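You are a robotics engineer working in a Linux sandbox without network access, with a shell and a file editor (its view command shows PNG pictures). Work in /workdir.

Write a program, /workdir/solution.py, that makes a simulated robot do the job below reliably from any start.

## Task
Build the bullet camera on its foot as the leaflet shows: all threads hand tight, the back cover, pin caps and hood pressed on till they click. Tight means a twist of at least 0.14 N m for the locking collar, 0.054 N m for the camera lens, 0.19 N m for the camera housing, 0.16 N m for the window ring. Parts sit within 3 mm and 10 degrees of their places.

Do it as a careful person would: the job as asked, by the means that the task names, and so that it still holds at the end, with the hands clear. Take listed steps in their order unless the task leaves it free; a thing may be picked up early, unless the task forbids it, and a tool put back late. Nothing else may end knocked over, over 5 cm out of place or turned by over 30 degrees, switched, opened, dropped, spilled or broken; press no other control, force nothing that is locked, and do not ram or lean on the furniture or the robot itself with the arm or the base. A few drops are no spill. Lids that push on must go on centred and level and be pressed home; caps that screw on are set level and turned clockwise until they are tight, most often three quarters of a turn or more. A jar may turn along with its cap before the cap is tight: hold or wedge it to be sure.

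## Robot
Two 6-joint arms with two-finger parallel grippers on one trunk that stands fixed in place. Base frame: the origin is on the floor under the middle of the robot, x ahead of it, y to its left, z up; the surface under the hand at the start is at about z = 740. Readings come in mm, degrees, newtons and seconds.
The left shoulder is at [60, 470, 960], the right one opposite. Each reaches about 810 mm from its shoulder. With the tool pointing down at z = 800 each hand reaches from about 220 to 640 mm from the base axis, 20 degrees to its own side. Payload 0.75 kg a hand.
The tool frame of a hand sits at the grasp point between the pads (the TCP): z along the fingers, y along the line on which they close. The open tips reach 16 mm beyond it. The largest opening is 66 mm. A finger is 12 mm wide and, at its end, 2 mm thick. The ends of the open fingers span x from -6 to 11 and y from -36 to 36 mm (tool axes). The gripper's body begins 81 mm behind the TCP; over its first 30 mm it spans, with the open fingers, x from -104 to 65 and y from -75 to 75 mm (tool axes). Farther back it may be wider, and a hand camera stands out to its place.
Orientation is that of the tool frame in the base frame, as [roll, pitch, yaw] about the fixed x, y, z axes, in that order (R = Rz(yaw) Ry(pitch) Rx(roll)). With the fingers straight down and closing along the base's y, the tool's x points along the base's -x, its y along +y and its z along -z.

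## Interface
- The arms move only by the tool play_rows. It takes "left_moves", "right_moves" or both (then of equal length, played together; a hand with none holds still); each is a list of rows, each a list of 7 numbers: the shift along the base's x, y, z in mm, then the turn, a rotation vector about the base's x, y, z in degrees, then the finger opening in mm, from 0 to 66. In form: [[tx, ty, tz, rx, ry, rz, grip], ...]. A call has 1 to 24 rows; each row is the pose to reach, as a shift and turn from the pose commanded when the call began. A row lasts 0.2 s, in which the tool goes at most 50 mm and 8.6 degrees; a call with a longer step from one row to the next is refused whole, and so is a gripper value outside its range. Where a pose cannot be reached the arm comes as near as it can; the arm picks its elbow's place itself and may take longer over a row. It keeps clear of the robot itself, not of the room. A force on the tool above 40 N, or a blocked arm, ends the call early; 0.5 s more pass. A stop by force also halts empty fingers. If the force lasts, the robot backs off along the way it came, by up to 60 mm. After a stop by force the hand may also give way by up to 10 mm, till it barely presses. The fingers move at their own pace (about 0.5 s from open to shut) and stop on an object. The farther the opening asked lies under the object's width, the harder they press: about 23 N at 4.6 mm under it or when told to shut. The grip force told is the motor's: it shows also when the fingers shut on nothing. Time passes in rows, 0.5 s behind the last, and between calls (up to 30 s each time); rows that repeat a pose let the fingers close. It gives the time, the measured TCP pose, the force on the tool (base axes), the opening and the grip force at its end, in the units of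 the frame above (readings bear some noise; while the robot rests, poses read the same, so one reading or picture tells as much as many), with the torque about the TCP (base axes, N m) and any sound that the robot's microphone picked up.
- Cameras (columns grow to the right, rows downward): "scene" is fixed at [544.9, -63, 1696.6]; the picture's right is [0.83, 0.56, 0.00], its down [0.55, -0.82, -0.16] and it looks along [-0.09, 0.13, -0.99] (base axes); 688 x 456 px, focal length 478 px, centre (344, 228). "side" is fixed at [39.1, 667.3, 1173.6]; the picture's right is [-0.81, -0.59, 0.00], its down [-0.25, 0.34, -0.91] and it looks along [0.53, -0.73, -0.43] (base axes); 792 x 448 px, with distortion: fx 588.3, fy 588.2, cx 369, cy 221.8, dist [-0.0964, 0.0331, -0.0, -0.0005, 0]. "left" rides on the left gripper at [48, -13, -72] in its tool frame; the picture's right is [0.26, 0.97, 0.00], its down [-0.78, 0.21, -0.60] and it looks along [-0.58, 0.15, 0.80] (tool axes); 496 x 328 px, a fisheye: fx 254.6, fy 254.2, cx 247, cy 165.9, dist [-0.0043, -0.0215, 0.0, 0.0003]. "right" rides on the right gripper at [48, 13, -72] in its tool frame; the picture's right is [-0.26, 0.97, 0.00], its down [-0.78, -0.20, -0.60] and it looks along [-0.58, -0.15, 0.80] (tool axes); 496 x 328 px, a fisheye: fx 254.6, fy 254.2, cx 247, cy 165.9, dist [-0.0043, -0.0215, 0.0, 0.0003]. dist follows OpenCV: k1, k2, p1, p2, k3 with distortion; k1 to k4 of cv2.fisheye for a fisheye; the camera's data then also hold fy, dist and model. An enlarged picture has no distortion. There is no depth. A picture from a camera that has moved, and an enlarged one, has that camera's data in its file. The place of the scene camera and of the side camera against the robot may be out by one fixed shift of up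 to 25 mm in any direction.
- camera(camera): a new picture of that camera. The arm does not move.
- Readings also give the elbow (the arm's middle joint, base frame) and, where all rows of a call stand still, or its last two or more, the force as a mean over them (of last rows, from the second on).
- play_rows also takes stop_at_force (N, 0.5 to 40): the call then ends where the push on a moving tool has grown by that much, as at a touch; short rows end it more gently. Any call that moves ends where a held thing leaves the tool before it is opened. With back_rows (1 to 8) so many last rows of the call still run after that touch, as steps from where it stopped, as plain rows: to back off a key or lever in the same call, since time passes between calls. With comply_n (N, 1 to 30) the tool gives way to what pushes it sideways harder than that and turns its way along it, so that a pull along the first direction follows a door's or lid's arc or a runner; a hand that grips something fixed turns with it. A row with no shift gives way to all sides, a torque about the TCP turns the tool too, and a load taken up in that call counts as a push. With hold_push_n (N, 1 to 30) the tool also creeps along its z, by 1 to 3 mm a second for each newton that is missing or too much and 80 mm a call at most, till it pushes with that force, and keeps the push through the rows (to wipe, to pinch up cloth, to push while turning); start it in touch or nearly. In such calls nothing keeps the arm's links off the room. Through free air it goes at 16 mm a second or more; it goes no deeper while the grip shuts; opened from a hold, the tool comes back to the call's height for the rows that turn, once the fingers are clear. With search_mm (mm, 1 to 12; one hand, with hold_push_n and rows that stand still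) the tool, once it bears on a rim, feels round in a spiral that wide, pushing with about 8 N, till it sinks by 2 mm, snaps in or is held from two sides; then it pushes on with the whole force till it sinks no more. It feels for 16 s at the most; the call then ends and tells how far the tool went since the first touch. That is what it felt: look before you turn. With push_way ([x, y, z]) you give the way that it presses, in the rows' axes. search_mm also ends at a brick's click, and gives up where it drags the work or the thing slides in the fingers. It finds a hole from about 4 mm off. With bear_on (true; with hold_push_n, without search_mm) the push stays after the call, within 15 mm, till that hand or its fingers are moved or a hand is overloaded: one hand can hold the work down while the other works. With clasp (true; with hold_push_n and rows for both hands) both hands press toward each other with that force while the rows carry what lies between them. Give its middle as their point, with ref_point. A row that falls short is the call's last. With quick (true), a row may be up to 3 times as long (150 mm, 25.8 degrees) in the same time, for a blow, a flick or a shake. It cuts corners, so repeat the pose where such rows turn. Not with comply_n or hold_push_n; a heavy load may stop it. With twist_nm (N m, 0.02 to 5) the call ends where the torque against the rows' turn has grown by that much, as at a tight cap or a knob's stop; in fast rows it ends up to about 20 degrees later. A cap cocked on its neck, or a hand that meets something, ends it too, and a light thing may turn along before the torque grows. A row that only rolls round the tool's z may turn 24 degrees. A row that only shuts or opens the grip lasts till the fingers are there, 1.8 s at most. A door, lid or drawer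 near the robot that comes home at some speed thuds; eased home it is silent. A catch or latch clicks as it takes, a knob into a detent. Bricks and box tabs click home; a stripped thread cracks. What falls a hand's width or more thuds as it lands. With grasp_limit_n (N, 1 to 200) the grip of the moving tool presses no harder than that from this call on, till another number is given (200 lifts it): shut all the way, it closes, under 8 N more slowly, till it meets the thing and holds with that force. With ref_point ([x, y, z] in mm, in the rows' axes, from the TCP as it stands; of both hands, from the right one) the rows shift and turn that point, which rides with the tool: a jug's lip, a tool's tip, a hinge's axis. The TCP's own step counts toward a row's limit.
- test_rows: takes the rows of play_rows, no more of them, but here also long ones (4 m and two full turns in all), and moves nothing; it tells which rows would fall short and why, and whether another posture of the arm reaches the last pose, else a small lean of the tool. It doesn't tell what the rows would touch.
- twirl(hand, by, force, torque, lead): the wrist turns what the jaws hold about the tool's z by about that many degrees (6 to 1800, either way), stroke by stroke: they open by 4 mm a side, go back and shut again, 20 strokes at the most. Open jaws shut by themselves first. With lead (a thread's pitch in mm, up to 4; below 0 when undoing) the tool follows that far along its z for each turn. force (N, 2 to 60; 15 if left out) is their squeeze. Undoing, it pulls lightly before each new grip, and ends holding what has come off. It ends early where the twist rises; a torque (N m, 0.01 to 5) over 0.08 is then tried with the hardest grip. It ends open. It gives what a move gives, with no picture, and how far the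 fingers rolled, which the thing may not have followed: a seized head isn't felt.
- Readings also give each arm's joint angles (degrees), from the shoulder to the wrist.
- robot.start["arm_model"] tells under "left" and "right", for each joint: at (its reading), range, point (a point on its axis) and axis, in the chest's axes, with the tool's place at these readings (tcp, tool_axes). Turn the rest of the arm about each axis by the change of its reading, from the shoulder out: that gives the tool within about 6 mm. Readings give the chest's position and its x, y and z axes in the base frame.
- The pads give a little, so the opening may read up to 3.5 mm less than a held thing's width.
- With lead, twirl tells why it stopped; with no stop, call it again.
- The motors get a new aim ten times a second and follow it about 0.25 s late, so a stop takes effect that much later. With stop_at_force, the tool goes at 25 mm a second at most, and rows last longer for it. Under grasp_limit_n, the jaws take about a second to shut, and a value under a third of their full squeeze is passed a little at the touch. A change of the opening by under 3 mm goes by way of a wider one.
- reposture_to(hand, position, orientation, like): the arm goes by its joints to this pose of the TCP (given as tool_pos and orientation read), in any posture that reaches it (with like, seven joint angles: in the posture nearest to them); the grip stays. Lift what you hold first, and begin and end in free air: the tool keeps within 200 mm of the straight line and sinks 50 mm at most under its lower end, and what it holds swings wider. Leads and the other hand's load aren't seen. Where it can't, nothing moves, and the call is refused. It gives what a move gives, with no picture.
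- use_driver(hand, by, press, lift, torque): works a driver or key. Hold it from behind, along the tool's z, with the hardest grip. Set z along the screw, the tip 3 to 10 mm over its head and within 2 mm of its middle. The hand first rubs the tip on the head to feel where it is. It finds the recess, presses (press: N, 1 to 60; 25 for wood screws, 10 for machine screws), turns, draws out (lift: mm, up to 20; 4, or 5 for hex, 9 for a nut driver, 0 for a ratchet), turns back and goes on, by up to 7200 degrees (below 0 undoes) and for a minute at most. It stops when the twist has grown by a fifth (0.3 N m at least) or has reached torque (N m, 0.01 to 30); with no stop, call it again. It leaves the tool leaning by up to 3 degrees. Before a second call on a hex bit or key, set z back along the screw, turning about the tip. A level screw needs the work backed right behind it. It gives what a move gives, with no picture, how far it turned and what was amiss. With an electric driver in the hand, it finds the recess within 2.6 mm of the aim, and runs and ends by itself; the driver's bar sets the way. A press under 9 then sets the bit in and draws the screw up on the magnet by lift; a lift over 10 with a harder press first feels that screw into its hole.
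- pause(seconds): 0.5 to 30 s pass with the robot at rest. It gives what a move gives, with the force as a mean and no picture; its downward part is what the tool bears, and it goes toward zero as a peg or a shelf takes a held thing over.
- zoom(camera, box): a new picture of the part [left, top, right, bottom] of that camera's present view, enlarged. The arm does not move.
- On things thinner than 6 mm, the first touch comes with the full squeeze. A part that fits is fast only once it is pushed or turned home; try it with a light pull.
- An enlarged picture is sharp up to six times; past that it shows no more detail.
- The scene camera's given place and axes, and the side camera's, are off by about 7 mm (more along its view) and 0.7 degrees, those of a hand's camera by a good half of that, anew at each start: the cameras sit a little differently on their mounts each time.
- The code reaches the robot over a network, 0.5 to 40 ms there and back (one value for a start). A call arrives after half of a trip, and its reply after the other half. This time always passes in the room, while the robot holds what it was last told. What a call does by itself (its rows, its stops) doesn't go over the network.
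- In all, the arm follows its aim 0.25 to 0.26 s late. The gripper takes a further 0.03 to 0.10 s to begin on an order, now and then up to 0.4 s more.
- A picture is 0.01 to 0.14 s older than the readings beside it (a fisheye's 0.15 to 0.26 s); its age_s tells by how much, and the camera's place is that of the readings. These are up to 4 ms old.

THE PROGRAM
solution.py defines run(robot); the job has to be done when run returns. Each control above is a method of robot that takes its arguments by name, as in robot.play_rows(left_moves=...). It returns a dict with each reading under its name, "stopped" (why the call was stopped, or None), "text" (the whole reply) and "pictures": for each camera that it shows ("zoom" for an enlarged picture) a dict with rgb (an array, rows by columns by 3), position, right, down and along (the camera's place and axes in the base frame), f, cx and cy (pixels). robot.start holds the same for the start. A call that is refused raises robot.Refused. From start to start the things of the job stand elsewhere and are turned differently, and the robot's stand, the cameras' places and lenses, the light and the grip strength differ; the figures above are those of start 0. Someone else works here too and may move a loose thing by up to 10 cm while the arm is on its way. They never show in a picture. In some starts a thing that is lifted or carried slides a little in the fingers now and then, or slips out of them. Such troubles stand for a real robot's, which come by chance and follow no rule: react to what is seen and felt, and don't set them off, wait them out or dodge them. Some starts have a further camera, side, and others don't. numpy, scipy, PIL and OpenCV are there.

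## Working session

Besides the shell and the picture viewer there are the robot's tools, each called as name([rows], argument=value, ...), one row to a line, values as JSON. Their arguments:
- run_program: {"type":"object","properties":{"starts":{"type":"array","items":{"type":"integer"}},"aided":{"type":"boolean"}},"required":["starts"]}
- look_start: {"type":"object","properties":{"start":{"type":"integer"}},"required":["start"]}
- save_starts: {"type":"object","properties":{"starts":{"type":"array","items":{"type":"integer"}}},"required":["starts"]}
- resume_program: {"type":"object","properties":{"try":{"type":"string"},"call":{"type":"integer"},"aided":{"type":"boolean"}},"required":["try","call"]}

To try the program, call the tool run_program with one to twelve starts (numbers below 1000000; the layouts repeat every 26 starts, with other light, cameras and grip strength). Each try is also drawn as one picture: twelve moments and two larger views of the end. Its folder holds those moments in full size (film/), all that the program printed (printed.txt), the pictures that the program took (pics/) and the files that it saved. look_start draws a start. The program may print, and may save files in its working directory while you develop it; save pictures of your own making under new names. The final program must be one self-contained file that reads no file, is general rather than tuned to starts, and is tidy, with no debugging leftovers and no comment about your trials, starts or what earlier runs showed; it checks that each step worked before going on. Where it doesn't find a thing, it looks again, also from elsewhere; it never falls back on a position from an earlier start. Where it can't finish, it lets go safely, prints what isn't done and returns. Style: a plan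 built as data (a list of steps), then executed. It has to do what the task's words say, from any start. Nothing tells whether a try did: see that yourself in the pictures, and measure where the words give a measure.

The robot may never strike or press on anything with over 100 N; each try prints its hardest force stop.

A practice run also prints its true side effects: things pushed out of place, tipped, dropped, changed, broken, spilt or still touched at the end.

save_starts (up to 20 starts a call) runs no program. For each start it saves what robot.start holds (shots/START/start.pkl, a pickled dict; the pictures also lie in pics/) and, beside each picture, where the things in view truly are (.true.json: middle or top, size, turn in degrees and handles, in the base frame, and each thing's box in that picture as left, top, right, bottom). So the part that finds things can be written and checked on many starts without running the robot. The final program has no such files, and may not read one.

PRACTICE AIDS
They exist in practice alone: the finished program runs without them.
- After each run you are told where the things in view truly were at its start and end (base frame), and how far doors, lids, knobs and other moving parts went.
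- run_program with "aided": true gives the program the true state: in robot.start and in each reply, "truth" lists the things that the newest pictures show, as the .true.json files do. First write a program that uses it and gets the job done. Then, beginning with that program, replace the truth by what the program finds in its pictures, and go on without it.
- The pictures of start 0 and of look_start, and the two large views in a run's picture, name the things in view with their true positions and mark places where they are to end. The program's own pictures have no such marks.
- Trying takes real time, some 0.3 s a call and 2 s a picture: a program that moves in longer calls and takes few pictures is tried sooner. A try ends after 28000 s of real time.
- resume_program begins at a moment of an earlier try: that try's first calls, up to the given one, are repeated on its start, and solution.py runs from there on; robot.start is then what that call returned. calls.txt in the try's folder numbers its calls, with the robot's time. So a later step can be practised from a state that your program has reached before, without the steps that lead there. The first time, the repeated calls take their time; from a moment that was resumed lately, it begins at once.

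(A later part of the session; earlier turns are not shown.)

```bash
cd /workdir && cat src/l_fitting.py
```

```text
# ---------------------------------------------------------------- putting parts on

@dataclass(frozen=True)
class Step:
    """One part of the leaflet. Heights are those of the part's lowest face over the mat."""
    kind: str
    finish: str                             # "slide", "click" or "screw"
    seat: float
    entry: float                            # where it first has to be centred
    free: float                             # how far down the fingers bring it
    onto: tuple                             # the parts by which it is centred
    slack: float = 0.6                      # how well, in mm
    at: tuple = (0, 0)
    pitch: float = 0.0
    tight: float = 0.0                      # the twist that is asked, in N m
    squeeze: float = 0.0                    # N with which the fingers slip at about twice that twist
    button: tuple = ()                      # where on the part a fingertip presses it home


class Strokes:
    """Turns a part about its upright axis with a leaning hand.

    The foot is loose in its nest, so a stroke must never rise. It is rehearsed in free air, piece
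    by piece, and each piece is trimmed by what it missed; on the part it runs a little lower.
    Fingers that slip round a tight part would roll it aside, so a stroke ends where the part
    resists, and the next few are short.
    """

    def __init__(self, step, arm, tilt, first, last):
        self.step, self.arm, self.tilt = step, arm, tilt
        self.yaws = np.linspace(first, last, (first - last) // 7 + 2)
        self.advance = 0.85 * step.pitch * (first - last) / 360
        self.trims = None                   # what each piece, and the way back, is shifted by
        self.drags = None                   # the twist that the joints' friction shows at the end of each piece
        self.rehearsed = False
        self.squeeze = step.squeeze
        self.twists = []                    # what each stroke on the part met at its end

    @property
    def resisted(self):
        """How many of the last strokes met more than the twist that is asked, and more than friction can feign."""
        return sum(twist > max(1.2 * self.step.tight, 0.15) for twist in self.twists[-4:])

    def tools(self, point):
        return np.array([pose(point) @ grasp_pose(0, yaw, self.tilt) for yaw in self.yaws])

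    def pieces(self, point):
        """The commands of a stroke, cut where the shoulder turns back, and with a short first piece."""
        path = self.arm.model.joints(self.tools(point))
        commands, _ = self.arm.aims(list(path), PLAY * np.sign(path[1] - path[0]), path[0])
        turning = path[:, 1].argmin()
        self.arm.command = self.arm.steady
        return np.split(np.array(commands[1:]), [3, turning] if 4 < turning < len(path) - 2 else [3])

    def play(self, commands, shift, **options):
        self.arm.play(list(pose(self.arm.model.base[:3, :3].T @ shift) @ commands), **options)

    def rehearse(self, point):
        """Learn the trims some way over the point, and come down to it."""
        arm, point = self.arm, point + 12 * UP
        arm.glide(self.tools(point)[0])
        arm.steady, self.trims, self.drags = arm.command, np.zeros((4, 3)), np.zeros(3)
        for _ in range(2):
            for i, commands in enumerate(self.pieces(point)):
                self.play(commands, self.trims[i])
                dbg("swing", False, i, 0, -arm.miss(point), self.trims[i], arm.width, arm.reading("moment")[2])
                self.trims[i] += 0.8 * arm.miss(point)
                self.drags[i] += arm.reading("moment")[2] / 2
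            self.swing_back(point)
        arm.glide(self.tools(point - 9 * UP)[0])
        self.rehearsed = True

    def swing(self, point):
        """Turn the gripped part; returns the share of a stroke that was made."""
        arm, rows = self.arm, 0
        for i, commands in enumerate(self.pieces(point)[:1 if self.resisted else None]):
            self.play(commands, self.trims[i] - 2.5 * UP, twist_nm=1.2 * self.step.tight)
            miss, twist = arm.miss(point), arm.reading("moment")[2] - self.drags[i]
            dbg("swing", True, i, int(bool(arm.reply["stopped"])), -miss, self.trims[i], arm.width, twist)
            if arm.reply["stopped"]:
                self.rehearsed = False      # after a stop it is not known where the joints are aimed
                break
            rows += len(commands)
            self.trims[i] += np.r_[0.3 * miss[:2], min(miss[2] + 1, 0)]
            if miss[2] < -3 or twist > 0.13:
                break
        self.twists.append(np.inf if arm.reply["stopped"] else twist)
        return rows / (len(self.yaws) - 1)

    def swing_back(self, point):
        tools, trim = self.tools(point)[::-1], self.trims[-1]
        tools[:, :3, 3] += np.linspace(0, 1, len(tools))[:, None] * trim
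        path = self.arm.model.joints(tools)
        self.arm.follow(list(path[min(norm(path - self.arm.q, axis=1).argmin() + 1, len(path) - 1):]), pace=1.2)
        trim += 0.5 * np.clip(self.arm.miss(point), -3, 3)

    def make(self, point):
        """Grip the part at that point of its axis, turn it and swing back; returns the share of a stroke that was made."""
        arm, kind = self.arm, self.step.kind
        if not arm.settle(point, across=1.3, band=(-1.2, 1.2)):
            raise Trouble(f"the fingers do not get to the {kind}")
        arm.close(self.squeeze)
        gripped = abs(arm.width - KINDS[kind].width) < 3.5 and abs(arm.miss(point)[2]) < 4
        share = self.swing(point) if gripped else 0
        arm.grip(opening_for(kind, 9))
        if gripped:
            self.swing_back(point)
        return share


class Builder(Handler):
    """Puts the parts on, one by one."""

    placed = None                           # the part that lies on the camera and is not yet fast
    tries = 0                               # how often it was tried to get that part home

    def sight_stack(self, arm, step, point, size):
        """Look at a point near the foot with both hands; returns the pictures and the foot's pose for this arm."""
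        arm.shift(np.zeros(3))
        own, side = views = [arm.view(point, size), self.other(arm).view(point - 12 * UP, size + 12)]
        side.screens += own.screens
        side.slop = 2.5, 2.5
        parts, shape = [p for p in self.parts if p.fitted and p.kind in step.onto], Shape()
        for part in parts:
            shape.include(part.shape, inv(parts[-1].T) @ part.T)
        for search in (4, 10):
            found = fit(shape, views, parts[-1].T, (search / 3, search / 3, 0.8, 0.4, 0.4, 1), search, self.screens(*parts))
            if found.share > 0.6:
                break
        side.T = pose(-found.shifts[1]) @ side.T
        own.slop = side.slop = 0.03, 1.2
        dbg("stack", shape, found, parts[-1].T, views)
        if found.share < 0.4:
            raise Trouble("the camera's body is not where it was")
        seen = found.T @ inv(parts[-1].T) @ self.site
        site = pose((*seen[:2, 3], 0)) @ turn(z=yaw_of(seen))
        for part in self.parts:
            if part.fitted or part is self.placed:
                part.T = site @ inv(self.site) @ part.T
        self.site = site
        return views, seen

    def sight_placed(self, arm, step, doubtful=False):
        """Look at the part that lies on the camera; returns the foot's pose, and the part's pose on the foot."""
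        part = self.placed
        views, foot = self.sight_stack(arm, step, part.middle - UP * 4, 40 + 0.2 * length(part.kind))
        T, others = foot @ inv(self.site) @ part.T, self.screens(part)
        sigma = 0.8, 0.8, 2, 2, 2, 2 if KINDS[part.kind].symmetry else 0.01
        found = fit(part.shape, views, T, sigma, 2, others)
        if found.share < 0.6:
            heights = np.arange(step.seat - 2, step.entry + 2, 0.5)[:, None]
            _, T = match(part.kind, views, T[:3, :3], apply(foot, (*step.at, 0) + UP * heights), others, 4)
            found = max(found, fit(part.shape, views, T, sigma, 2, others), key=lambda f: f.share)
        dbg("placed", part.kind, found, part.T, views)
        if found.share * (min(1, 0.4 + colour_share(part.kind, views, found.T)) if doubtful else 1) < 0.4:
            raise Lost(f"the {part.kind} is not where it was put")
        part.T = self.site @ inv(foot) @ found.T
        return foot, inv(foot) @ found.T

    def next_leg(self, step, parts, relay=False):
        """The cheapest next carry for any of those parts on its way to the step's seat."""
        seat = self.site @ pose((*step.at, step.seat))
        finish = holds(self.arms, step.kind, lift(step.free - step.seat) @ seat, self.terrain(*parts),
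                       step.entry - step.free + 20, [4]).costs
        finish[:, :len(TILTS)] += np.select([TILTS >= 15, abs(TILTS + 32) < 15], [0, 6], np.inf)[:, None]
        legs = []
        for part in parts:
            options, alike = [], part.kind == "spacer" and part.T[2, 2] < 0.7      # either end of a spacer may be its top
            for T in [part.T] + [end_for_end(part.kind, part.T)] * int(alike):
                part.T = T
                options.append((self.plan(part, seat, finish, relay), T))
            leg, part.T = min(options, key=lambda option: option[0].cost)
            legs.append(leg)
        return min(legs, key=lambda leg: leg.cost)

    def loose(self, *kinds):
        return [p for p in self.parts if not p.fitted and p.kind in (kinds or KINDS)]

    def make_way(self, parts):
        """A carry that takes off a neighbour which keeps the fingers from one of those parts; None if there is none."""
        legs = []
        for part, other in itertools.product(parts, self.loose()):
            if other is not part and other.kind not in STANDS and norm(other.middle - part.middle) < 170:
                freed = self.holds(part, part.T, self.terrain(part, other)).costs.min()
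                if np.isfinite(freed):
                    leg = self.next_leg(last_step(other.kind), [other], relay=True)
                    legs += [(freed + leg.cost, leg)] * int(np.isfinite(leg.cost))
        return min(legs, key=lambda option: option[0], default=(0, None))[1]

    def any_leg(self, step, parts):
        """The next carry of one of those parts or, at need, of a neighbour that is in the way; None if there is none."""
        near = cdist(self.clutter, [part.middle for part in parts]).min(1) < 200
        for height in CLUTTER:
            self.clutter[near, 2] = height
            leg = self.next_leg(step, parts)
            leg = leg if np.isfinite(leg.cost) else self.make_way(parts)
            if leg:
                break
        return leg

    def next_clearing(self):
        """A carry that moves out a part which the growing camera would put out of reach; None if there is no such part."""
        legs, shut_in = [], []
        for part in self.loose(*set(KINDS) - set(STANDS)):
            step = last_step(part.kind)
            stack = [Part(s.kind, self.site @ pose((*s.at, s.seat))) for s in PLAN[:PLAN.index(step)]]
            later = self.holds(part, part.T, Terrain([p for p in self.parts if p is not part] + stack, self.clutter)).costs.min()
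            if later > 8 and later >= self.holds(part, part.T, self.terrain(part)).costs.min() + 4:
                legs.append(self.next_leg(step, [part], relay=True))
                shut_in += [part] * (not np.isfinite(legs[-1].cost))
        if len(legs) > len(shut_in):
            return min(legs, key=lambda leg: leg.cost)
        return self.make_way(shut_in)

    def clear_ahead(self):
        """Bring within easy reach whatever could not be taken later on."""
        for _ in range(10):
            leg = self.next_clearing()
            if leg:
                dbg("plan", leg)
                if self.pick(leg):
                    self.set_down(leg.arm, leg.goal)
            elif not any(self.sweep(p) for p in self.loose() if p.rolls and not self.any_leg(last_step(p.kind), [p])):
                return

    def fetch(self, step, parts):
        """Get one of those parts into a hand that can put it on; returns the arm and the part's seat on the foot."""
        if not parts:
            raise Lost(f"no {step.kind} is in sight")
        for _ in range(9):
            leg = self.any_leg(step, parts)
            if leg is None and not any(self.sweep(part) for part in parts):
                raise Trouble(f"no hand can take the {step.kind}")
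            if leg: dbg("plan", leg)
            if leg and self.pick(leg):
                if leg.last:
                    return leg.arm, inv(self.site) @ leg.goal
                self.set_down(leg.arm, leg.goal)
        raise Trouble(f"the {step.kind} could not be brought into a fit grasp")

    def hover(self, arm, step, seat):
        """Hold the part level over its entry; returns the pose of its seat as seen."""
        part, goal = arm.held, self.site @ seat
        for i in range(4):
            tools = [lift(z - step.seat) @ goal @ inv(arm.hold) for z in (step.entry + 12, step.free)]
            if not within_limits(arm, np.array(tools), 4):
                raise Trouble(f"the {part.kind} has turned too far in the fingers")
            self.travel(arm, tools[0])
            self.watch(arm, tools)
            if i == 0:
                self.sight(arm)
            views, foot = self.sight_stack(arm, step, goal[:3, 3] + UP * (step.entry - step.seat), 32 + 0.4 * length(part.kind))
            self.measure_held(arm, views)
            goal = foot @ seat
            if norm(gap(part.T, goal)[3:]) < 1.8 + 0.4 * i:
                break
        return goal

    def descend(self, arm, step, seat, goal):
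        """Lower the held part towards its seat and look; returns the seat as seen, and how far the part is off it."""
        point = arm.hold[:3, 3]
        left = arm.lower(goal[:3, 3] + UP * (step.free - step.seat), point, sweep=1.2, tries=8)
        views, foot = self.sight_stack(arm, step, apply(arm.T, point), 48)
        self.measure_held(arm, views)
        dbg("inserted", left, gap(foot @ seat, arm.held.T))
        return foot @ seat, gap(foot @ seat, arm.held.T)

    def insert(self, arm, step, seat):
        """Lead the held part in, down to where the fingers may leave it; returns the pose of its seat as seen.

        A part that has entered is not drawn off again if that can be helped, as it could lift the camera out of its nest.
        """
        for _ in range(7):
            goal = self.hover(arm, step, seat)
            point, entry = arm.hold[:3, 3], goal[:3, 3] + UP * (step.entry - step.seat)
            arm.settle(entry + 7 * UP, point, across=1.5, band=(-3, 6), tries=5)
            arm.settle(entry + 3 * UP, point, across=step.slack, band=(-1.5, 1.5))
            for last in (False, False, True):
                goal, off = self.descend(arm, step, seat, goal)
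                height, tilt = step.seat + off[2], norm(off[3:5])
                rim = height + KINDS[step.kind].width / 2 * np.radians(max(tilt - 4, 0))
                if rim > step.entry - 0.4 or norm(off[:2]) > 3.2:
                    break
                if height < step.free + 2.5 or last and step.finish != "screw" and height < step.entry - 4:
                    return goal
                if tilt > 3:
                    arm.glide(nudged(arm.held.T, np.r_[-off[:2], 1.5, -off[3:5] * min(1, 6 / tilt), 0]) @ inv(arm.hold))
                arm.settle(goal[:3, 3] + UP * (off[2] + 1.5), arm.hold[:3, 3], across=step.slack, tries=4)
            arm.glide(lift(step.entry - height + 8) @ arm.T)
        raise Trouble(f"the {step.kind} does not go in")

    @property
    def caught(self):
        return self.sounds[-1:] == ["snap"]

    def click(self, arm, goal, point, most):
        """Press straight down with a point of the tool, harder and harder, till a catch is heard."""
        for force in range(3, most + 1, 3):
            if not self.caught:
                q = arm.model.joints(pose(arm.miss(goal, point) * (1, 1, 0)) @ arm.T)
                arm.play([arm.bearing(q, force, point)] * 3)
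                dbg("press", force, -arm.miss(goal, point), arm.reading("force"), self.sounds)
        arm.play([arm.bearing(arm.q, 1.5, point)] * 2)

    def press(self, step):
        """Press the placed part home with the shut fingertips: at the step's button, or where its rim is highest."""
        part, terrain = self.placed, self.terrain()
        rim = cloud(part.kind)[norm(cloud(part.kind)[:, :2], axis=1) > KINDS[part.kind].width / 2 - 1.5]
        button, rows = step.button or rim[apply(part.T, rim)[:, 2].argmax()], (TILTS >= 15) & (TILTS <= 45)
        poses = (pose(apply(part.T, button)) @ TURNS[rows] @ pose(GRIP - TIP)).reshape(-1, 4, 4)
        costs = [np.maximum(strain(arm, poses), strain(arm, lift(20) @ poses)) + 12 * (1 + poses[:, 2, 2])
                 + 20 * (terrain.room(lift(1.5) @ poses, 0) == 0) for arm in self.arms]
        hand, best = np.unravel_index(np.argmin(costs), np.shape(costs))
        arm = self.arms[hand]
        arm.grip(0, grasp_limit_n=FULL)
        self.travel(arm, lift(12) @ poses[best])
        self.watch(arm, [arm.T, poses[best]])
        foot, placed = self.sight_placed(arm, step)
        point, home = apply(foot @ placed, button), apply(foot @ pose((*step.at, step.seat)), button)
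        arm.settle(point + 3 * UP, TIP, across=0.7, band=(-1.5, 1.5))
        arm.lower(np.r_[point[:2], min(point[2] - 1, home[2] + 1)], TIP, tries=1)
        self.click(arm, point, TIP, 21 if step.finish == "click" else 3)
        arm.glide(lift(15) @ arm.T)
        arm.grip(opening_for(part.kind))
        return arm

    def stroke_plan(self, step):
        """The longest strokes round the placed part that an arm can make with ease."""
        terrain, options = self.terrain(self.placed), []
        poses = pose(self.site[:3, 3]) @ lift(step.seat + KINDS[step.kind].height) @ TURNS
        for arm, (tilt, row) in itertools.product(self.arms, zip(TILTS, poses)):
            if 10 <= tilt <= 45:
                costs = np.maximum(strain(arm, row), strain(arm, lift(14) @ row))
                fine = costs < 4.2
                room = terrain.room(row[fine], opening_for(step.kind, 9))
                costs[fine] += 3 * (room < 3)
                fine[fine] = room > 0
                for first, count in itertools.product(np.flatnonzero(fine), range(4, 12)):
                    span = (first - np.arange(count + 1)) % len(YAWS)
                    if fine[span].all():
                        worth = count - 0.7 * costs[span].mean() - 0.7 * costs[span].max() - (tilt / 25) ** 2
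                        options.append((worth, arm, tilt, YAWS[first], YAWS[first] - 10 * count))
        if not options:
            raise Trouble(f"no hand can turn the {step.kind}")
        return Strokes(step, *max(options, key=lambda option: option[0])[1:])

    def screw(self, step):
        """Turn the placed part in strokes till it is down and has twice resisted, or the fingers only slip on it."""
        part, height, strokes = self.placed, KINDS[step.kind].height, self.stroke_plan(step)
        arm, point, advance = strokes.arm, apply(part.T, UP * height), strokes.advance
        dbg("strokes", arm.hand, strokes.tilt, strokes.yaws[0], strokes.yaws[-1])
        arm.opening = opening_for(step.kind, 9)
        self.travel(arm, strokes.tools(point + 12 * UP)[0])
        self.watch(arm, strokes.tools(point))
        strokes.rehearse(point)
        before, made, idle = np.inf, 0, 0
        for _ in range(24):
            foot, placed = self.sight_placed(arm, step)
            left = placed[2, 3] - step.seat
            part.T = self.site @ lift(placed[2, 3])
            idle = idle + made * advance if before - left < 0.4 * made * advance else 0
            tight = strokes.resisted > 1 + (left > 1.3) or idle > 1.5 + 2 * (left > 1.3)
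            dbg("thread", left, idle, strokes.resisted)
            if tight:
                break
            if idle and left < 1.3 and max(strokes.twists[-3:], default=0) < 1.5 * step.tight:
                strokes.squeeze = min(1.2 * strokes.squeeze, 1.5 * step.squeeze)
            before, made = left, 0
            for depth in np.clip(np.arange(0, 0.8, advance), 0, max(left, 0)):
                point = apply(foot @ placed, UP * (height - depth))
                if not strokes.rehearsed:
                    strokes.rehearse(point)
                made += strokes.make(point)
                if strokes.resisted > 1:
                    break
        arm.glide(within_reach(arm, lift(length(part.kind) - height + 15) @ arm.T))
        if left > 2 or not tight:
            raise Trouble(f"the {part.kind} does not run down its thread")

    def leave_on_camera(self, arm):
        self.placed = arm.held
        self.let_go(arm, 8, 14)

    def bring(self, step, parts):
        """Fetch one of those parts, lead it in and let go of it."""
        self.placed, self.tries = None, 0
        arm, seat = self.fetch(step, parts)
        self.sounds.clear()
        goal = self.insert(arm, step, seat)
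        if step.finish == "click" and KINDS[step.kind].width > 20:
            self.click(arm, goal[:3, 3], arm.hold[:3, 3], 15)
        self.leave_on_camera(arm)
        self.placed.T = self.site @ seat @ lift(0 if step.finish == "slide" or self.caught else step.free - step.seat)
        return arm

    def put_on(self, step):
        """Do one step of the leaflet, or what is left of it."""
        arm = self.face_stack(step) if self.placed else self.bring(step, self.loose(step.kind))
        part, seat, self.tries = self.placed, pose((*step.at, step.seat)), self.tries + 1
        _, placed = self.sight_placed(arm, step)
        upside_down = step.kind == "collar" and self.tries == 1 and placed[2, 3] < step.seat + 1     # it fell past its thread
        if upside_down or self.tries > 2 and placed[2, 3] > (step.seat if step.finish == "slide" else step.free) + 1.5:
            part.T = end_for_end(part.kind, part.T) if upside_down else part.T
            self.bring(step, [part])
            raise Trouble(f"the {part.kind} had to be put on anew")
        if step.finish == "screw":
            self.screw(step)
        else:
            if norm(gap(seat, placed)[:3]) > 2.5 or step.finish == "click" and not self.caught:
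                _, placed = self.sight_placed(self.press(step), step)
            off = gap(seat, placed)
            if norm(off[:3]) > 2.5 or step.finish == "click" and not self.caught and off[2] > 0.5:
                raise Trouble(f"the {part.kind} is not down on its seat")
        part.T = self.site @ seat @ turn(z=yaw_of(placed))
        part.fitted, self.placed = True, None

    def face_stack(self, step):
        """Bring both hands to where they see the step's place; returns the nearer one."""
        point = self.site[:3, 3] + UP * step.seat
        arm = min(self.arms, key=lambda arm: norm(arm.model.base[:3, 3] - point))
        arm.opening = WIDEST
        eye = within_reach(arm, eye_pose(arm, point + 20 * UP, 190, heading(arm, point), 29, 25))
        self.travel(arm, eye)
        self.watch(arm, [eye])
        self.sight(arm)
        return arm

    def stand_back(self, arm, step):
        """Empty a hand and take it away. A part that has entered its place stays there."""
        if not arm.held:
            arm.grip(max(opening_for(step.kind, 8), int(arm.width)))
        else:
            arm.held.T = arm.T @ arm.hold
            if self.on_camera(arm.held) and arm.held.T[2, 3] < step.entry - 1:
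                self.leave_on_camera(arm)
            else:
                self.put_aside(arm)
        self.park(arm)

    def recover(self, step, attempt):
        """After a mishap: empty the hands, and find out anew where everything is."""
        for arm in sorted(self.arms, key=lambda arm: arm.T[2, 3]):
            self.stand_back(arm, step)
        if self.placed:
            with contextlib.suppress(Lost):
                self.sight_placed(self.face_stack(step), step, doubtful=True)
                return
        self.placed = None
        self.survey(attempt)
        if step.kind in self.missing():
            self.seek_on_stack(step)

    def seek_on_stack(self, step):
        """See whether the step's part lies on the camera."""
        self.placed = Part(step.kind, self.site @ pose((*step.at, step.free)))
        self.parts.append(self.placed)
        try:
            self.sight_placed(self.face_stack(step), step, doubtful=True)
        except Lost:
            self.parts.remove(self.placed)
            self.placed = None
```

```bash
cd /workdir && for s in 18 44 70; do echo "=== $s"; sed -n '/sweep right/,$p' runs/041_start$s/log.txt | cut -c1-200 | head -70; done; ls runs/041_start18 | head -80
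```

```text
=== 18
sweep right 7.9 [ 0.19 -0.98 -0.  ] [36.61 66.7  44.46 -4.04 25.94 30.08]
sight right 0.61 69 [ 0.49  0.01  0.24 -0.   -0.06  0.01]
seen v13 spacer 0.93/0 [-0.  -0.  -0.  -0.  -0.2 -1. ] at [115.3  16.8  -5.4] tilt 91.9 TRUE 120 17 -11.5 y-3 t90
settled 3 [0.42 0.48 1.72]
lower 0 [-0.69 -0.31 10.4 ] [11.7  8.1 -6.9]
lower 0 [ 0.09 -0.52  4.47] [6.4 2.4 1.7]
lower 0 [0.71 0.72 3.  ] [-16.  -11.7   4.3]
lower 0 [-0.4   0.04  1.8 ] [ 2.9  3.  -2.3]
lower 0 [-1.44 -0.72  1.22] [ 0.6  1.3 -2.2]
lower 0 [1.31 0.64 1.26] [-14.4 -11.5   5.8]
lower 1 [-0.43  0.41  0.52] [ 1.5  1.1 -2.9]
swept 2 [120.18  22.61  -0.02] [-7.  -3.3 -1. ]
swept 5 [121.66  20.43   1.62] [-6.5 -3.  -2.4]
swept 8 [120.12  17.04  -0.74] [16.9 14.2 -7.5]
swept 11 [120.16  14.93  -1.02] [16.4 13.6 -5.5]
swept 14 [121.19  10.95  -0.64] [17.5 12.7 -5. ]
swept 17 [122.24   8.73  -1.08] [16.5 13.5 -5. ]
swept 20 [122.68   5.73  -0.91] [12.7 11.6 -4.2]
swept 23 [123.83   3.64  -0.95] [14.7 13.  -4.2]
swept 26 [124.71  -0.14  -0.97] [13.8 12.6 -3.4]
swept 29 [124.98  -1.86  -1.13] [13.6 13.  -3.2]
swept 32 [125.69  -5.32  -1.14] [14.  11.1 -1.4]
swept 35 [125.76  -7.68  -1.06] [12.6 11.6 -0.7]
swept 38 [128.53 -14.79  -1.14] [11.2 11.1 -0.1]
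swept 41 [128.27 -16.19  -0.82] [13.2  8.7 -1.3]
swept 44 [127.91 -17.69  -0.78] [10.9  9.2  0.1]
swept 47 [127.65 -19.35  -0.91] [11.9  9.6  0.5]
swept 50 [127.92 -20.28  -0.94] [10.8 10.7  2.5]
swept 53 [134.73 -35.24  -1.15] [7.6 7.7 2.3]
swept 56 [134.81 -36.15  -1.03] [13.   5.8  2.1]
swept 59 [134.21 -37.52  -0.8 ] [13.2  5.7  2.5]
swept 62 [133.13 -37.31  -1.03] [8.7 6.9 4.2]
swept 65 [132.86 -37.67  -1.17] [12.1  7.7  3.2]
swept 68 [132.11 -39.4   -1.04] [10.6  7.9  5.9]
swept 71 [131.37 -40.71  -0.76] [11.8  7.7  4.3]
swept 74 [130.87 -42.12  -0.69] [10.1  7.8  5.6]
swept 77 [128.93 -46.79  -6.13] [5.7 7.4 4.5]
sight right 0.97 89 [-0.22 -0.93 -0.07  0.33 -0.18  0.2 ]
sight right 0.62 388 [-0.31  0.05  0.28 -0.12 -0.02  0.14]
inspected v14 spacer 0.03/0 [0. 0. 0. 0. 0. 0.] at [139.7 -59.4  -5.3] tilt 91.4 TRUE 128 -47 -11.5 y0 t90
TROUBLE the spacer has rolled away
sight left 0.82 1551 [ 0.1  -0.09 -0.01 -0.01  0.08  0.05]
sight left 0.84 1413 [ 0.24 -0.08 -0.28 -0.03 -0.03 -0.  ]
sight left 0.83 1741 [ 0.38 -0.16  0.14  0.03  0.04  0.01]
sight left 0.8 944 [-0.34  0.34  0.62  0.04 -0.02  0.03]
sight left 0.79 784 [ 0.12  0.94  0.43 -0.06  0.01 -0.03]
sight left 0.93 817 [-0.48 -0.2   0.19 -0.02  0.03  0.08]
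sight left 0.9 1013 [-0.18 -0.64 -0.4  -0.02 -0.07  0.1 ]
sight left 0.84 1229 [-0.03 -0.03 -0.03 -0.04  0.01 -0.04]
sight left 0.9 503 [-0.01  0.45 -0.34 -0.19 -0.   -0.08]
sight right 0.6 627 [ 0.54  0.43 -0.2  -0.    0.02 -0.07]
sight right 0.72 1011 [-0.13  0.83  0.02 -0.1  -0.05 -0.  ]
sight right 0.64 1753 [-0.2  -0.31  0.25  0.1  -0.   -0.03]
sight right 0.86 183 [-0.06 -0.42  0.03  0.08  0.02 -0.12]
sight right 0.77 483 [ 0.17 -0.02  0.14  0.02 -0.   -0.02]
sight right 0.73 768 [-0.17  0.1   0.08 -0.07  0.    0.03]
sight right 0.65 973 [-0.54  0.01  0.16 -0.02 -0.02  0.04]
sight right 0.79 1184 [ 0.63  0.11 -0.29 -0.04  0.01 -0.03]
sight right 0.76 1287 [-0.36 -0.26  0.24  0.02  0.03  0.09]
checked seal 0.53
checked power 0.84
checked sensor 0.62
checked infrared 0.7
checked cover 0.78
checked housing 0.92
checked hood 0.85
checked window 0.77
checked collar 0.93
checked lens 0.87
checked cap 0.86
=== 44
sweep right 7.75 [ 0.19 -0.98 -0.  ] [36.63 66.65 44.46 -3.85 26.02 29.98]
sight right 0.67 67 [ 0.59  0.01  0.28 -0.01 -0.07  0.02]
seen v13 spacer 0.89/0 [-0.2 -0.3 -0.  -0.   0.  -0.9] at [115.1  16.6  -5.4] tilt 92.4 TRUE 120 17 -11.5 y-3 t90
settled 1 [0.5  0.44 0.12]
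lower 0 [-0.52 -0.14  4.1 ] [13.6  9.3 -4.8]
lower 0 [ 0.25 -0.79  1.85] [-14.7 -11.6   5.3]
lower 0 [ 0.04  0.08 -0.62] [-16.3 -10.8   5. ]
swept 2 [119.26  23.53  -2.58] [-6.4 -3.4  1.3]
swept 5 [119.39  19.1   -2.57] [ 8.8  8.2 -6.3]
swept 8 [121.64  16.16  -1.89] [ 1.6  2.5 -3.1]
swept 11 [123.23  12.73  -0.04] [19.3 15.  -6.7]
swept 14 [122.23  11.14  -0.65] [18.8 14.2 -6.6]
swept 17 [122.74   3.78  -3.9 ] [18.1 14.6 -7.1]
swept 20 [123.94   3.97  -3.65] [12.8  8.6 -3.7]
swept 23 [122.06   1.61  -3.27] [14.9 11.  -7.4]
swept 26 [123.05   0.37  -2.99] [ 9.   7.5 -4.9]
swept 29 [127.24  -7.58  -2.08] [ 4.1  3.8 -5.3]
swept 32 [125.23  -8.76  -2.9 ] [17.3 13.  -7.5]
swept 35 [125.7   -9.67  -2.76] [ 5.9  5.9 -5.4]
swept 38 [126.94 -13.3   -1.51] [17.4 11.7 -8.5]
swept 41 [126.91 -15.86  -3.57] [17.6 11.4 -6.8]
swept 44 [127.23 -17.91  -3.48] [-1.7  1.3 -3.1]
swept 47 [129.2  -26.22  -4.2 ] [17.9 10.8 -7.4]
swept 50 [129.47 -25.47  -2.79] [-0.7  0.8 -1.6]
swept 53 [130.32 -28.5   -2.39] [-3.8 -0.5 -2.9]
swept 56 [131.32 -29.64  -1.81] [16.7 11.6 -5.9]
swept 59 [131.8  -37.27  -4.73] [16.8 11.8 -7.2]
swept 62 [131.8  -37.36  -4.43] [-0.4 -0.1 -3. ]
swept 65 [132.85 -39.97  -4.76] [ 0.6  2.2 -4.8]
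swept 68 [131.02 -43.1   -3.03] [16.6 11.  -7.5]
swept 71 [131.64 -44.44  -2.75] [-3.7 -0.5 -2.5]
swept 74 [133.61 -47.64  -1.54] [-0.8  1.6 -4.4]
swept 77 [134.59 -49.16  -1.16] [15.6 10.8 -4.8]
sight right 0.82 240 [-0.52 -0.26  0.32 -0.12 -0.11  0.01]
sight right 0.96 114 [-0.36 -1.15 -0.26  0.26 -0.26  0.18]
inspected v14 spacer 0.57/0 [0. 0. 0. 0. 0. 0.] at [128.5 -58.3  -4.2] tilt 93.6 TRUE 134 -58 -11.5 y-12 t90
plan spacer [134. -59.  -5.] tilt 86 cost 15.2 right lean 42 grasp -45 w 9.0 22.0 to [-114.   76.    0.] t0 t 262.1
sight right 0.94 54 [ 0.22  0.01  0.09  0.06 -0.02 -0.09]
seen v16 spacer 0.63/0 [-0.9 -0.1  0.1 -0.5 -2.6 -3.2] at [138.6 -59.7  -4.8] tilt 89.0 TRUE 134 -58 -11.5 y-12 t90
settled 2 [-0.16  0.56  0.52]
settled 4 [-0.28  0.86  0.96]
closed 7.5 [-0.48 -0.05  1.45]
sight right 0.83 1037 [ 0.14 -1.58 -0.8   0.29 -0.03  0.1 ]
held v17 spacer 0.98/46 [-0.4 -0.  -1.2 -1.   1.   0.1] at [-114.8   78.2   13.5] tilt 1.4 TRUE -115 78 13.5 y116 t177
lower 0 [-0.13 -0.63  0.77] [-0.4 -0.1  3.5]
lower 0 [ 0.78 -0.32  0.69] [0.  0.8 2.8]
===== 99 311.7
=== 70
sweep right 8.13 [ 0.19 -0.98 -0.  ] [36.67 66.79 44.27 -3.99 26.05 30.1 ]
sight right 0.76 59 [ 0.21 -0.    0.09 -0.04 -0.02  0.04]
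seen v11 spacer 0.88/0 [-0.5 -0.9  0.6  0.   0.9 -0.5] at [115.1  16.2  -5.1] tilt 92.2 TRUE 120 17 -11.5 y-3 t90
settled 1 [-0.2   0.11  1.84]
lower 0 [-0.24 -0.66 -0.12] [3.5 2.3 1.9]
swept 2 [118.15  22.39  -1.49] [-15.3 -10.1   4.4]
swept 5 [120.24  19.8   -0.8 ] [-7.6 -4.3  1.1]
swept 8 [120.44  15.86  -1.34] [-1.6  0.9 -3.4]
swept 11 [121.67  11.47  -2.78] [16.3 12.1 -5.2]
swept 14 [121.43  10.59  -2.62] [-4.2 -0.2 -4.2]
swept 17 [122.47   3.99  -3.35] [17.7 13.1 -7.5]
swept 20 [123.35   3.35  -3.25] [10.2  6.  -3.9]
swept 23 [122.86   2.48  -3.19] [-3.2 -1.1 -3.5]
swept 26 [125.28  -5.09  -5.4 ] [17.1 13.4 -8.8]
swept 29 [125.2   -5.62  -3.42] [11.8  7.8 -7.2]
swept 32 [125.78  -7.56  -2.64] [-3.4 -0.6 -3.8]
swept 35 [125.83 -11.38  -2.91] [18.  11.3 -5.6]
swept 38 [126.11 -12.63  -2.72] [ 0.5  1.5 -3.6]
swept 41 [127.06 -17.16  -1.86] [16.1 11.6 -7.1]
swept 44 [127.16 -19.06  -2.  ] [16.2 11.8 -5.9]
swept 47 [127.85 -21.54  -1.62] [ 0.9  2.1 -4.2]
swept 50 [128.84 -25.55  -1.15] [16.  11.7 -5.7]
swept 53 [129.55 -28.59  -2.  ] [13.9  9.5 -5.6]
swept 56 [131.64 -32.74  -1.1 ] [-6.1 -1.7 -1.5]
swept 59 [130.94 -33.46  -1.65] [15.7 10.6 -4.9]
swept 62 [132.21 -39.51  -3.67] [12.   8.4 -5.5]
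swept 65 [133.01 -40.27  -2.56] [-6.5 -4.4 -1.5]
swept 68 [131.63 -42.43  -4.26] [15.4  9.4 -5.2]
swept 71 [132.53 -44.89  -3.87] [-2.9  0.7 -2.2]
swept 74 [134.3  -49.57  -3.43] [ 5.3  4.7 -5.5]
swept 77 [133.63 -53.85  -4.53] [14.7  9.5 -6.9]
sight right 0.9 113 [-0.53 -1.07  0.06  0.28 -0.25  0.22]
sight right 0.98 105 [ 0.26 -0.02  0.42  0.    0.03  0.  ]
inspected v12 spacer 0.55/0 [0. 0. 0. 0. 0. 0.] at [141.8 -67.5  -5.5] tilt 89.6 TRUE 138 -63 -11.5 y-61 t90
Traceback (most recent call last):
  File "solution.py", line 2553, in run
    try: run2(Spy(robot))
         ~~~~^^^^^^^^^^^^
  File "solution.py", line 2569, in run2
    leg=b.any_leg(last_step(p.kind),[p]); dbg('plan',leg)
                                          ~~~^^^^^^^^^^^^
  File "solution.py", line 2514, in dbg
    l=a[0]; G_=inv(l.part.T)@l.tool; log('plan',l.part.kind,l.part.middle.round(),'tilt %.0f'%angle(l.part.T[:3,2],UP),'cost %.1f'%l.cost,l.arm.hand,'lean %.0f grasp %.0f'%(angle(l.tool[:3,2],-UP),ang
                   ^^^^^^
AttributeError: 'NoneType' object has no attribute 'part'

calls.pkl
calls.txt
film
film.png
log.txt
pics
printed.txt
solution.py
start.pkl
v001_inspected.jpg
v002_inspected.jpg
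v003_inspected.jpg
v004_inspected.jpg
v005_inspected.jpg
v006_inspected.jpg
v007_inspected.jpg
v008_inspected.jpg
v009_inspected.jpg
v010_inspected.jpg
v011_seen.jpg
v012_held.jpg
v013_seen.jpg
v014_inspected.jpg
v015_inspected.jpg
v016_inspected.jpg
v017_inspected.jpg
v018_inspected.jpg
v019_inspected.jpg
views.pkl
```

```bash
cd /workdir && cat src/k1_bench.py src/k2_finding.py src/m_plan.py src/z_run.py
```

```text
# ---------------------------------------------------------------- both arms at the table

class Bench:
    """The two arms and what is known of the things before them."""

    def __init__(self, robot):
        self.sounds = []
        self.failures = []                  # the arms and tool poses with which a part could not be gripped
        self.arms = [Arm(robot, hand, self.sounds) for hand in ("left", "right")]
        self.parts = [Part("foot", pose(), fitted=True)]
        self.clutter = None
        self.site = pose()                  # where the foot stands

    def other(self, arm):
        return self.arms[arm is self.arms[0]]

    def on_camera(self, part):
        return norm((part.middle - self.site[:3, 3])[:2]) < 30 and part.T[2, 3] > 20

    def terrain(self, *without):
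        return Terrain([p for p in self.parts if p not in without and all(p is not arm.held for arm in self.arms)], self.clutter)

    def screens(self, *parts, reach=110):
        """What may hide those parts."""
        for arm in self.arms:
            if arm.held:
                arm.held.T = arm.T @ arm.hold
        near = [(p.shape, p.T) for p in self.parts if p not in parts and norm(p.middle - parts[-1].middle) < reach]
        return near + [(SHAPES["kit"], pose())] * bool(parts[-1].points[:, 2].min() < -3)

    def travel(self, arm, goal, polite=False):
        """Go over everything to a pose of the tool; unless polite, have the other arm get out of the way."""
        load = apply(arm.hold, cloud(arm.held.kind, 4)) if arm.held else np.zeros((0, 3))
        path, other = route(arm, goal, self.terrain(), load), self.other(arm)
        swept = np.vstack([np.linspace(a, b, 2 + int(np.abs(b - a).max() / 5)) for a, b in zip([arm.q, *path], path)])
        if not polite and clearance(arm, swept, other, [other.q]) < 115:
            self.park(other)
        arm.follow(path)

    def park(self, arm):
        if np.abs(arm.q - arm.park).max() > 4:
            self.travel(arm, arm.model.tool(arm.park), polite=True)

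    def watch(self, arm, poses):
        """Have the other hand look at the foot from the side, clear of this arm at those poses of its tool."""
        other, point, work = self.other(arm), self.site[:3, 3] + 85 * UP, arm.model.joints(np.array(poses))
        options = np.array(list(itertools.product((270, 300, 330), (0, -12, -24, 12), (17, 23, 29), (10, 20, 30))))
        eyes = np.array([eye_pose(other, point, distance, heading(other, point) + other.side * yaw, dip, tilt)
                         for distance, yaw, dip, tilt in options])
        joints = other.model.joints(eyes)
        costs = strain(other, eyes) + np.abs(options - (270, 0, 17, 30)) @ (0.01, 0.03, 0.06, 0.02)
        costs += (np.abs(joints - other.q).max(1) > 4) + 20 * (self.terrain().room(lift(-12) @ eyes, int(WIDEST)) < 12)
        for i in np.argsort(costs)[:np.isfinite(costs).sum()]:
            if clearance(other, [joints[i]], arm, work) > 125:
                if np.abs(joints[i] - other.q).max() > 4:
                    other.opening = WIDEST
                    self.travel(other, eyes[i], polite=True)
                    self.sight(other)
                return
        self.park(other)

    def sight(self, arm, search=12):
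        """Take a wide picture, and learn from the mat and its fixtures where the hand truly is."""
        arm.shift(np.zeros(3))
        view, found = arm.view(), []
        shape = landmarks(tuple(p.kind for p in self.parts if p.on_stand and p is not arm.held))
        believed, doubt = view.T, 4 * arm.model.doubt(view.q) + np.diag([1, 1, 0, 0, 0, 0.1]) ** 2
        if arm.held:
            view.screens.append((arm.held.shape, arm.T @ arm.hold))
        for roll in (0, -2.5, 2.5, -5, 5)[:1 + 4 * (search > 20)]:
            view.T = believed @ turn(z=roll)
            found.append(locate(view, shape, doubt, search, (10, 8, 6, 5, 4, 3, 2.5, 2, 2)))
            if found[-1].share > 0.75:
                break
        best = max(found, key=lambda f: f.share)
        dbg("sight", arm.hand, best.share, best.count, gap(believed, best.T))
        view.T, view.slop, view.fields = believed, (0.4, 0.4), {}
        if best.share > 0.5 and best.count > 60:
            arm.model.learn(view.q, best.T, best.weight)
            view.T = best.T
        return view
# ---------------------------------------------------------------- looking for the parts

# Where the left hand looks from (place, yaw and tilt of the tool); the right hand's looks are their mirror images.
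LOOKS = (((-235, 130, 190), -10, -12), ((-120, 120, 150), -55, 0), ((-190, 230, 170), -80, 0), ((-225, 300, 190), 0, -10),
         ((-50, 300, 170), -10, 0), ((10, 200, 170), -20, 8), ((-40, 170, 130), -70, 15), ((-130, 20, 140), -10, 15),
         ((-35, 35, 175), -45, 30))


class Finder(Bench):
    """Finds the mat and the parts that lie about on it."""

    def find_kit(self):
        """Put both arms' models into the frame of the mat."""
        for x, y, z in ((320, 240, 1000), (400, 200, 1080), (280, 330, 1080)):
            views = []
            for arm in self.arms:
                arm.follow([inverse(inv(arm.shoulder) @ tool_pose((x, y * arm.side, z), -20 * arm.side, 0), arm.side)])
            for arm in self.arms:
                arm.shift(np.zeros(3))
                views.append(arm.view())
            picture = arm.ask("camera", camera="scene")["pictures"]["scene"]
            kit = find_mat(views + [View(picture, camera_pose(picture))])
            if kit is not None:
                break
        else:
            raise Trouble("the kit's mat is not in sight")
        for arm in self.arms:
            arm.model = Calibration(arm.side, inv(kit) @ arm.shoulder, arm.mount0)
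            arm.follow([arm.park])
        self.parts += [Part(kind, pose(at)) for kind, at in STANDS.items()]

    def look_round(self, arm, stray):
        """Pictures of this arm's half of the mat, from places that stray that far from the usual ones."""
        views, terrain, mirror = [], self.terrain(), (1, arm.side, 1)
        for i, (point, yaw, tilt) in enumerate(LOOKS):
            new = len(arm.model.sightings) < 2
            T = tool_pose(np.add(point, stray) * mirror, yaw * arm.side, tilt)
            while terrain.room(lift(-35) @ within_reach(arm, T)[None], int(WIDEST)) < 12:
                T = lift(10) @ T
            arm.opening = 40 if new and i == 1 else WIDEST
            self.travel(arm, within_reach(arm, T))
            if new:
                arm.shift(np.zeros(3))
                arm.sight_fingers()
            views.append(self.sight(arm, 60 if new else 12))
        self.park(arm)
        return views

    def viewpoints(self, part):
        """Two arms and poses of their tools that show the part from near by, from different sides."""
        point, terrain, around, options = part.middle, self.terrain(), self.terrain(part), []
        grid = np.array(list(itertools.product((140, 180, 230), range(-120, 121, 15), (-15, 0, 15, 30))))
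        for arm in self.arms:
            eyes = np.array([eye_pose(arm, point, distance + KINDS[part.kind].width / 2, heading(arm, point) + yaw, 54 - tilt, tilt)
                             for distance, yaw, tilt in grid])
            rays = unit(apply_all(eyes, arm.model.mount[None, :3, 3]) - point)
            hidden = (around.above(point + rays * np.arange(6, 130, 2)[:, None], 3) < 0).any(1)
            costs = strain(arm, eyes) + grid[:, 0] / 30 + np.abs(grid[:, 2] - 10) / 20 + 8 * hidden
            costs[terrain.room(lift(-12) @ eyes, int(WIDEST)) < 12] = np.inf
            options += [(cost, arm, eye, ray[0]) for cost, eye, ray in zip(costs, eyes, rays) if np.isfinite(cost)]
        options = sorted(options, key=lambda option: option[0])[:150]
        if len(options) < 2:
            return []
        pair = min(itertools.combinations(options, 2),
                   key=lambda pair: pair[0][0] + pair[1][0] + 8 * max(0.0, pair[0][3] @ pair[1][3] - 0.55))
        return [option[1:3] for option in pair]

    def inspect(self, part):
        """Settle from two close pictures how a part lies; returns whether it is there at all."""
        views = []
        for arm, eye in self.viewpoints(part):
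            arm.opening = WIDEST
            self.travel(arm, eye)
            wide = self.sight(arm)
            views.append(arm.view(part.middle, 32 + KINDS[part.kind].width))
            views[-1].T, views[-1].slop = wide.T @ inv(camera_pose(wide.lens)) @ camera_pose(views[-1].lens), (0.5, 0.5)
        if views:
            part.quality, part.T = examine(part.kind, views, part.middle * (1, 1, 0), 3 + 0.3 * KINDS[part.kind].width,
                                           [part.T[:3, :3], *postures(part.kind)], [p for p in self.parts if p is not part])
            part.T = right_way_round(part.kind, views, part.T)
            dbg("inspected", part.kind, Fit(part.T, part.quality, 0, None, np.zeros((2, 3))), part.T, views)
        return part.quality > 0.45

    def missing(self):
        return [name for name, kind in KINDS.items() for _ in range(kind.count - sum(p.kind == name for p in self.parts))]

    def take_stock(self):
        """Find the mat and the parts; what is not seen at first is looked for from other places."""
        self.find_kit()
        for attempt in range(3):
            if self.missing():
                self.survey(attempt)

    def survey(self, attempt):
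        """Look over the whole mat: check the parts that are known, and find those that are not."""
        stray = 12 * min(attempt, 3) * (rot(UP * 130 * attempt)[:, 0] + UP / 2)
        views, mistaken = [view for arm in self.arms for view in self.look_round(arm, stray)], []
        for part in [p for p in self.parts if not p.fitted]:
            quality, _ = polish(part.kind, nearest_views(views, part.kind, part.middle), part.T, (1, 1, 0.5), 1, self.screens(part))
            dbg("checked", part.kind, quality)
            if quality < 0.38 or self.on_camera(part):
                self.parts.remove(part)
        for _ in range(4):
            found, self.clutter = find_parts(views, self.parts, self.missing(), mistaken)
            self.parts += found
            dbg("found", *found)
            doubted = [part for part in found if part.quality < 0.75 or angle(part.T[:3, 2], UP) > 3]
            wrong = [part for part in doubted if not self.inspect(part)]
            self.parts, mistaken = [p for p in self.parts if p not in wrong], mistaken + wrong
            if not wrong:
                break
# ---------------------------------------------------------------- the job

BODY = ("foot", "collar", "cover")
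PLAN = [
    Step("collar", "screw", seat=30, entry=42, free=36, onto=("foot",), slack=0.4, pitch=1.5, tight=0.14, squeeze=19),
    Step("cover", "click", seat=26, entry=42, free=28, onto=("foot", "collar"), slack=0.3, button=(0, 0, 41)),
    Step("seal", "slide", seat=56, entry=64.5, free=61.5, onto=BODY, slack=0.5),
    Step("power", "slide", seat=67, entry=102, free=75, onto=BODY),
    Step("spacer", "slide", seat=68.6, entry=102, free=86, onto=BODY, at=PINS[0]),
    Step("spacer", "slide", seat=68.6, entry=102, free=86, onto=BODY, at=PINS[1]),
    Step("sensor", "slide", seat=79.6, entry=102, free=83, onto=BODY),
    Step("spacer", "slide", seat=81.2, entry=102, free=90, onto=BODY, at=PINS[0]),
    Step("spacer", "slide", seat=81.2, entry=102, free=90, onto=BODY, at=PINS[1]),
    Step("lens", "screw", seat=83.8, entry=89.6, free=86.5, onto=("sensor",), slack=0.3, pitch=1, tight=0.054, squeeze=15),
    Step("infrared", "slide", seat=92.4, entry=109.8, free=95, onto=BODY, slack=0.5),
    Step("cap", "click", seat=94.5, entry=102, free=96.5, onto=BODY, at=PINS[0], slack=0.5, button=(0, 0, 12)),
    Step("cap", "click", seat=94.5, entry=102, free=96.5, onto=BODY, at=PINS[1], slack=0.5, button=(0, 0, 12)),
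    Step("housing", "screw", seat=60.4, entry=106.5, free=64.3, onto=BODY, slack=0.8, pitch=1.5, tight=0.19, squeeze=16),
    Step("window", "screw", seat=108.7, entry=114.4, free=112.3, onto=("housing",), slack=0.4, pitch=1.5, tight=0.16, squeeze=14),
    Step("hood", "click", seat=98.5, entry=124.7, free=101.5, onto=("housing", "window"), slack=0.4, button=(-28.4, 0, 28.5)),
]
ATTEMPTS = 8
MISHAPS = Trouble, ValueError               # the latter where a picture or a search leaves nothing to compute with


def last_step(kind):
    return [step for step in PLAN if step.kind == kind][-1]


def carry_out(builder, step):
    """Do a step, and after a mishap sort things out and try again."""
    for attempt in range(ATTEMPTS):
        try:
            if attempt:
                builder.recover(step, attempt)
            if step is PLAN[0]:
                builder.clear_ahead()
            return builder.put_on(step)
        except MISHAPS as trouble:
            print(f"{step.kind}: {trouble}")
            dbg("TROUBLE", trouble, traceback.format_exc() if isinstance(trouble, ValueError) else "")
    raise Trouble(f"the {step.kind} could not be put on")


def leave(builder, step):
    """Lay down what the hands hold, and take them away from the work."""
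    for arm in sorted(builder.arms, key=lambda arm: arm.T[2, 3]):
        with contextlib.suppress(*MISHAPS):
            builder.stand_back(arm, step)
def run(robot):
    builder, done = Builder(robot), 0
    try:
        builder.take_stock()
        for step in PLAN:
            carry_out(builder, step)
            done += 1
        print("The camera is built.")
    except MISHAPS as trouble:
        print(f"Stopped: {trouble}. Not put on: {', '.join(step.kind for step in PLAN[done:])}.")
    leave(builder, PLAN[min(done, len(PLAN) - 1)])
```

```bash
cd /workdir && sed -n '/checked cap/,$p' runs/041_start18/log.txt | cut -c1-200 | head -40; grep -n "rolls" -A4 src/i_bench.py; grep -E "found|inspected" runs/041_start70/log.txt | cut -c1-220; cat /tmp/t12.py | head -40; cat dev/rpsave.py
```

```text
checked cap 0.86
checked spacer 0.84
checked cap 0.49
checked spacer 0.63
checked spacer 0.56
checked spacer 0.08
found spacer q0.55 [-200.  -53.    2.] t86 y93 TRUE -170 83 14.5 y-130 t1
sight right 0.72 189 [-0.26 -0.66 -0.19  0.09  0.17  0.12]
sight right 0.38 184 [ 1.54  0.76 -0.55  0.61  0.15 -0.01]
inspected v16 spacer 0.00/0 [0. 0. 0. 0. 0. 0.] at [-195.4  -58.7    4.6] tilt 86.1 TRUE -170 83 14.5 y-130 t1
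found spacer q0.45 [-200.   62.    2.] t94 y87 TRUE -170 83 14.5 y-130 t1
sight left 0.74 555 [-0.25 -1.16  0.52  0.13  0.01 -0.01]
sight right 0.72 787 [ 0.42  0.09  0.19 -0.02 -0.03  0.17]
inspected v18 spacer 0.14/0 [0. 0. 0. 0. 0. 0.] at [-209.1   66.7    4.9] tilt 93.8 TRUE -170 83 14.5 y-130 t1
===== 99 429.5
48:    def rolls(self):
49-        """Whether it is a small part that lies on its side."""
50-        return KINDS[self.kind].width < 20 and abs(self.T[2, 2]) < 0.5
51-
52-    @property
found cover q0.79 [-97. 318.  28.] t0 y-6 TRUE -97 318 -10.0 y173 t0
found housing q0.93 [45. 90. 27.] t0 y-0 TRUE 45 90 0.0 y83 t0
found hood q0.92 [-204. -121.   24.] t0 y-117 TRUE -203 -121 -0.5 y-112 t0
found window q0.82 [  36. -173.    8.] t0 y0 TRUE 36 -173 0.0 y103 t0
found collar q0.87 [-75.  -7.   6.] t0 y0 TRUE -75 -7 0.0 y-12 t0
found lens q0.91 [  13. -294.   13.] t0 y-0 TRUE 12 -293 0.0 y2 t0
found cap q0.92 [-93. 162.   6.] t0 y-0 TRUE -93 162 0.0 y-92 t0
found spacer q0.77 [83. 34.  6.] t0 y-0 TRUE 82 34 -0.5 y167 t0
found cap q0.52 [-187.  -29.    6.] t0 y-0 TRUE -186 -29 0.0 y44 t0
found spacer q0.61 [ -37. -324.   -4.] t0 y121 TRUE -37 -323 -10.5 y42 t0
found spacer q0.60 [ 118. -122.   -4.] t0 y-180 TRUE 117 -121 -10.5 y69 t0
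found spacer q0.48 [120.  16.  -5.] t99 y2 TRUE 120 17 -11.5 y-3 t90
inspected v1 cap 0.51/0 [0. 0. 0. 0. 0. 0.] at [-186.1  -28.1   -0.1] tilt 0.0 TRUE -186 -29 0.0 y44 t0
inspected v3 spacer 0.61/0 [0. 0. 0. 0. 0. 0.] at [ -37.1 -324.3   -9.9] tilt 0.0 TRUE -37 -323 -10.5 y42 t0
inspected v5 spacer 0.86/0 [0. 0. 0. 0. 0. 0.] at [ 118.7 -121.1  -10. ] tilt 0.0 TRUE 117 -121 -10.5 y69 t0
inspected v7 spacer 0.71/0 [0. 0. 0. 0. 0. 0.] at [115.6  17.1  -5.7] tilt 91.3 TRUE 120 17 -11.5 y-3 t90
inspected v12 spacer 0.55/0 [0. 0. 0. 0. 0. 0.] at [141.8 -67.5  -5.5] tilt 89.6 TRUE 138 -63 -11.5 y-61 t90
import sys; sys.path.insert(0,'/workdir/dev')
from plan1 import *
def state(run):
    b,K=bench(int(run.split('start')[1])%26); s=pickle.load(open(f'/tmp/st_{run}.pkl','rb'))
    b.parts=[Part(*p) for p in s['parts']]; b.clutter=s['clutter']*(1,1,0)+70*UP; b.site=s['site']
    for a,mm in zip(b.arms,s['models']): a.model.__dict__.update(mm)
    return b
def show(l):
    if l is None: return 'None'
    return f"{l.part.kind} {l.part.middle.round()} c{l.cost:.1f} {l.arm.hand} lean{angle(l.tool[:3,2],-UP):.0f} y{l.tool[:3,1].round(1)} op{l.opening} up{(apply(l.tool,GRIP)-l.part.middle).round(1)} rough={l.rough} last={l.last} to {l.goal[:3,3].round()} q{l.arm.model.joints(l.tool).round()}"
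if __name__=='__main__':
  for s in sys.argv[1:]:
    b=state(f'037_start{s}')
    for p in b.loose():
        if p.T[2,2]<0.5 and KINDS[p.kind].width<20:
            print(s,p.T[:3,2].round(2),'clutter',norm(b.clutter[:,:2]-p.middle[:2],axis=1).min().round(),show(b.next_leg(last_step(p.kind),[p])))
            print('   rough',[show(l) for l in b.rough_legs(p,b.terrain(p))][:1])
    print('  clearing',show(b.next_clearing()))
"""rpsave.py RUN STEP: replay a run till that step begins, and save the state in /tmp/st_RUN.pkl"""
import sys,re; sys.path.insert(0,'/workdir/dev')
import replay,pickle,numpy as np
d='/workdir/runs/'+sys.argv[1]; N=int([l for l in open(d+'/log.txt') if l.startswith(f'===== {sys.argv[2]} ')][0].split('call')[1].split()[0]); m=replay.module(d)
def hook(n):
    if n==N+1:
        b=m.G['b']
        pickle.dump(dict(parts=[(p.kind,p.T,p.fitted) for p in b.parts],clutter=b.clutter,site=b.site,models=[dict(a.model.__dict__) for a in b.arms]),open(f'/tmp/st_{sys.argv[1]}.pkl','wb'))
        raise replay.End('saved')
try: m.run(replay.Replay(d,hook))
except replay.End as e: print(e)
```

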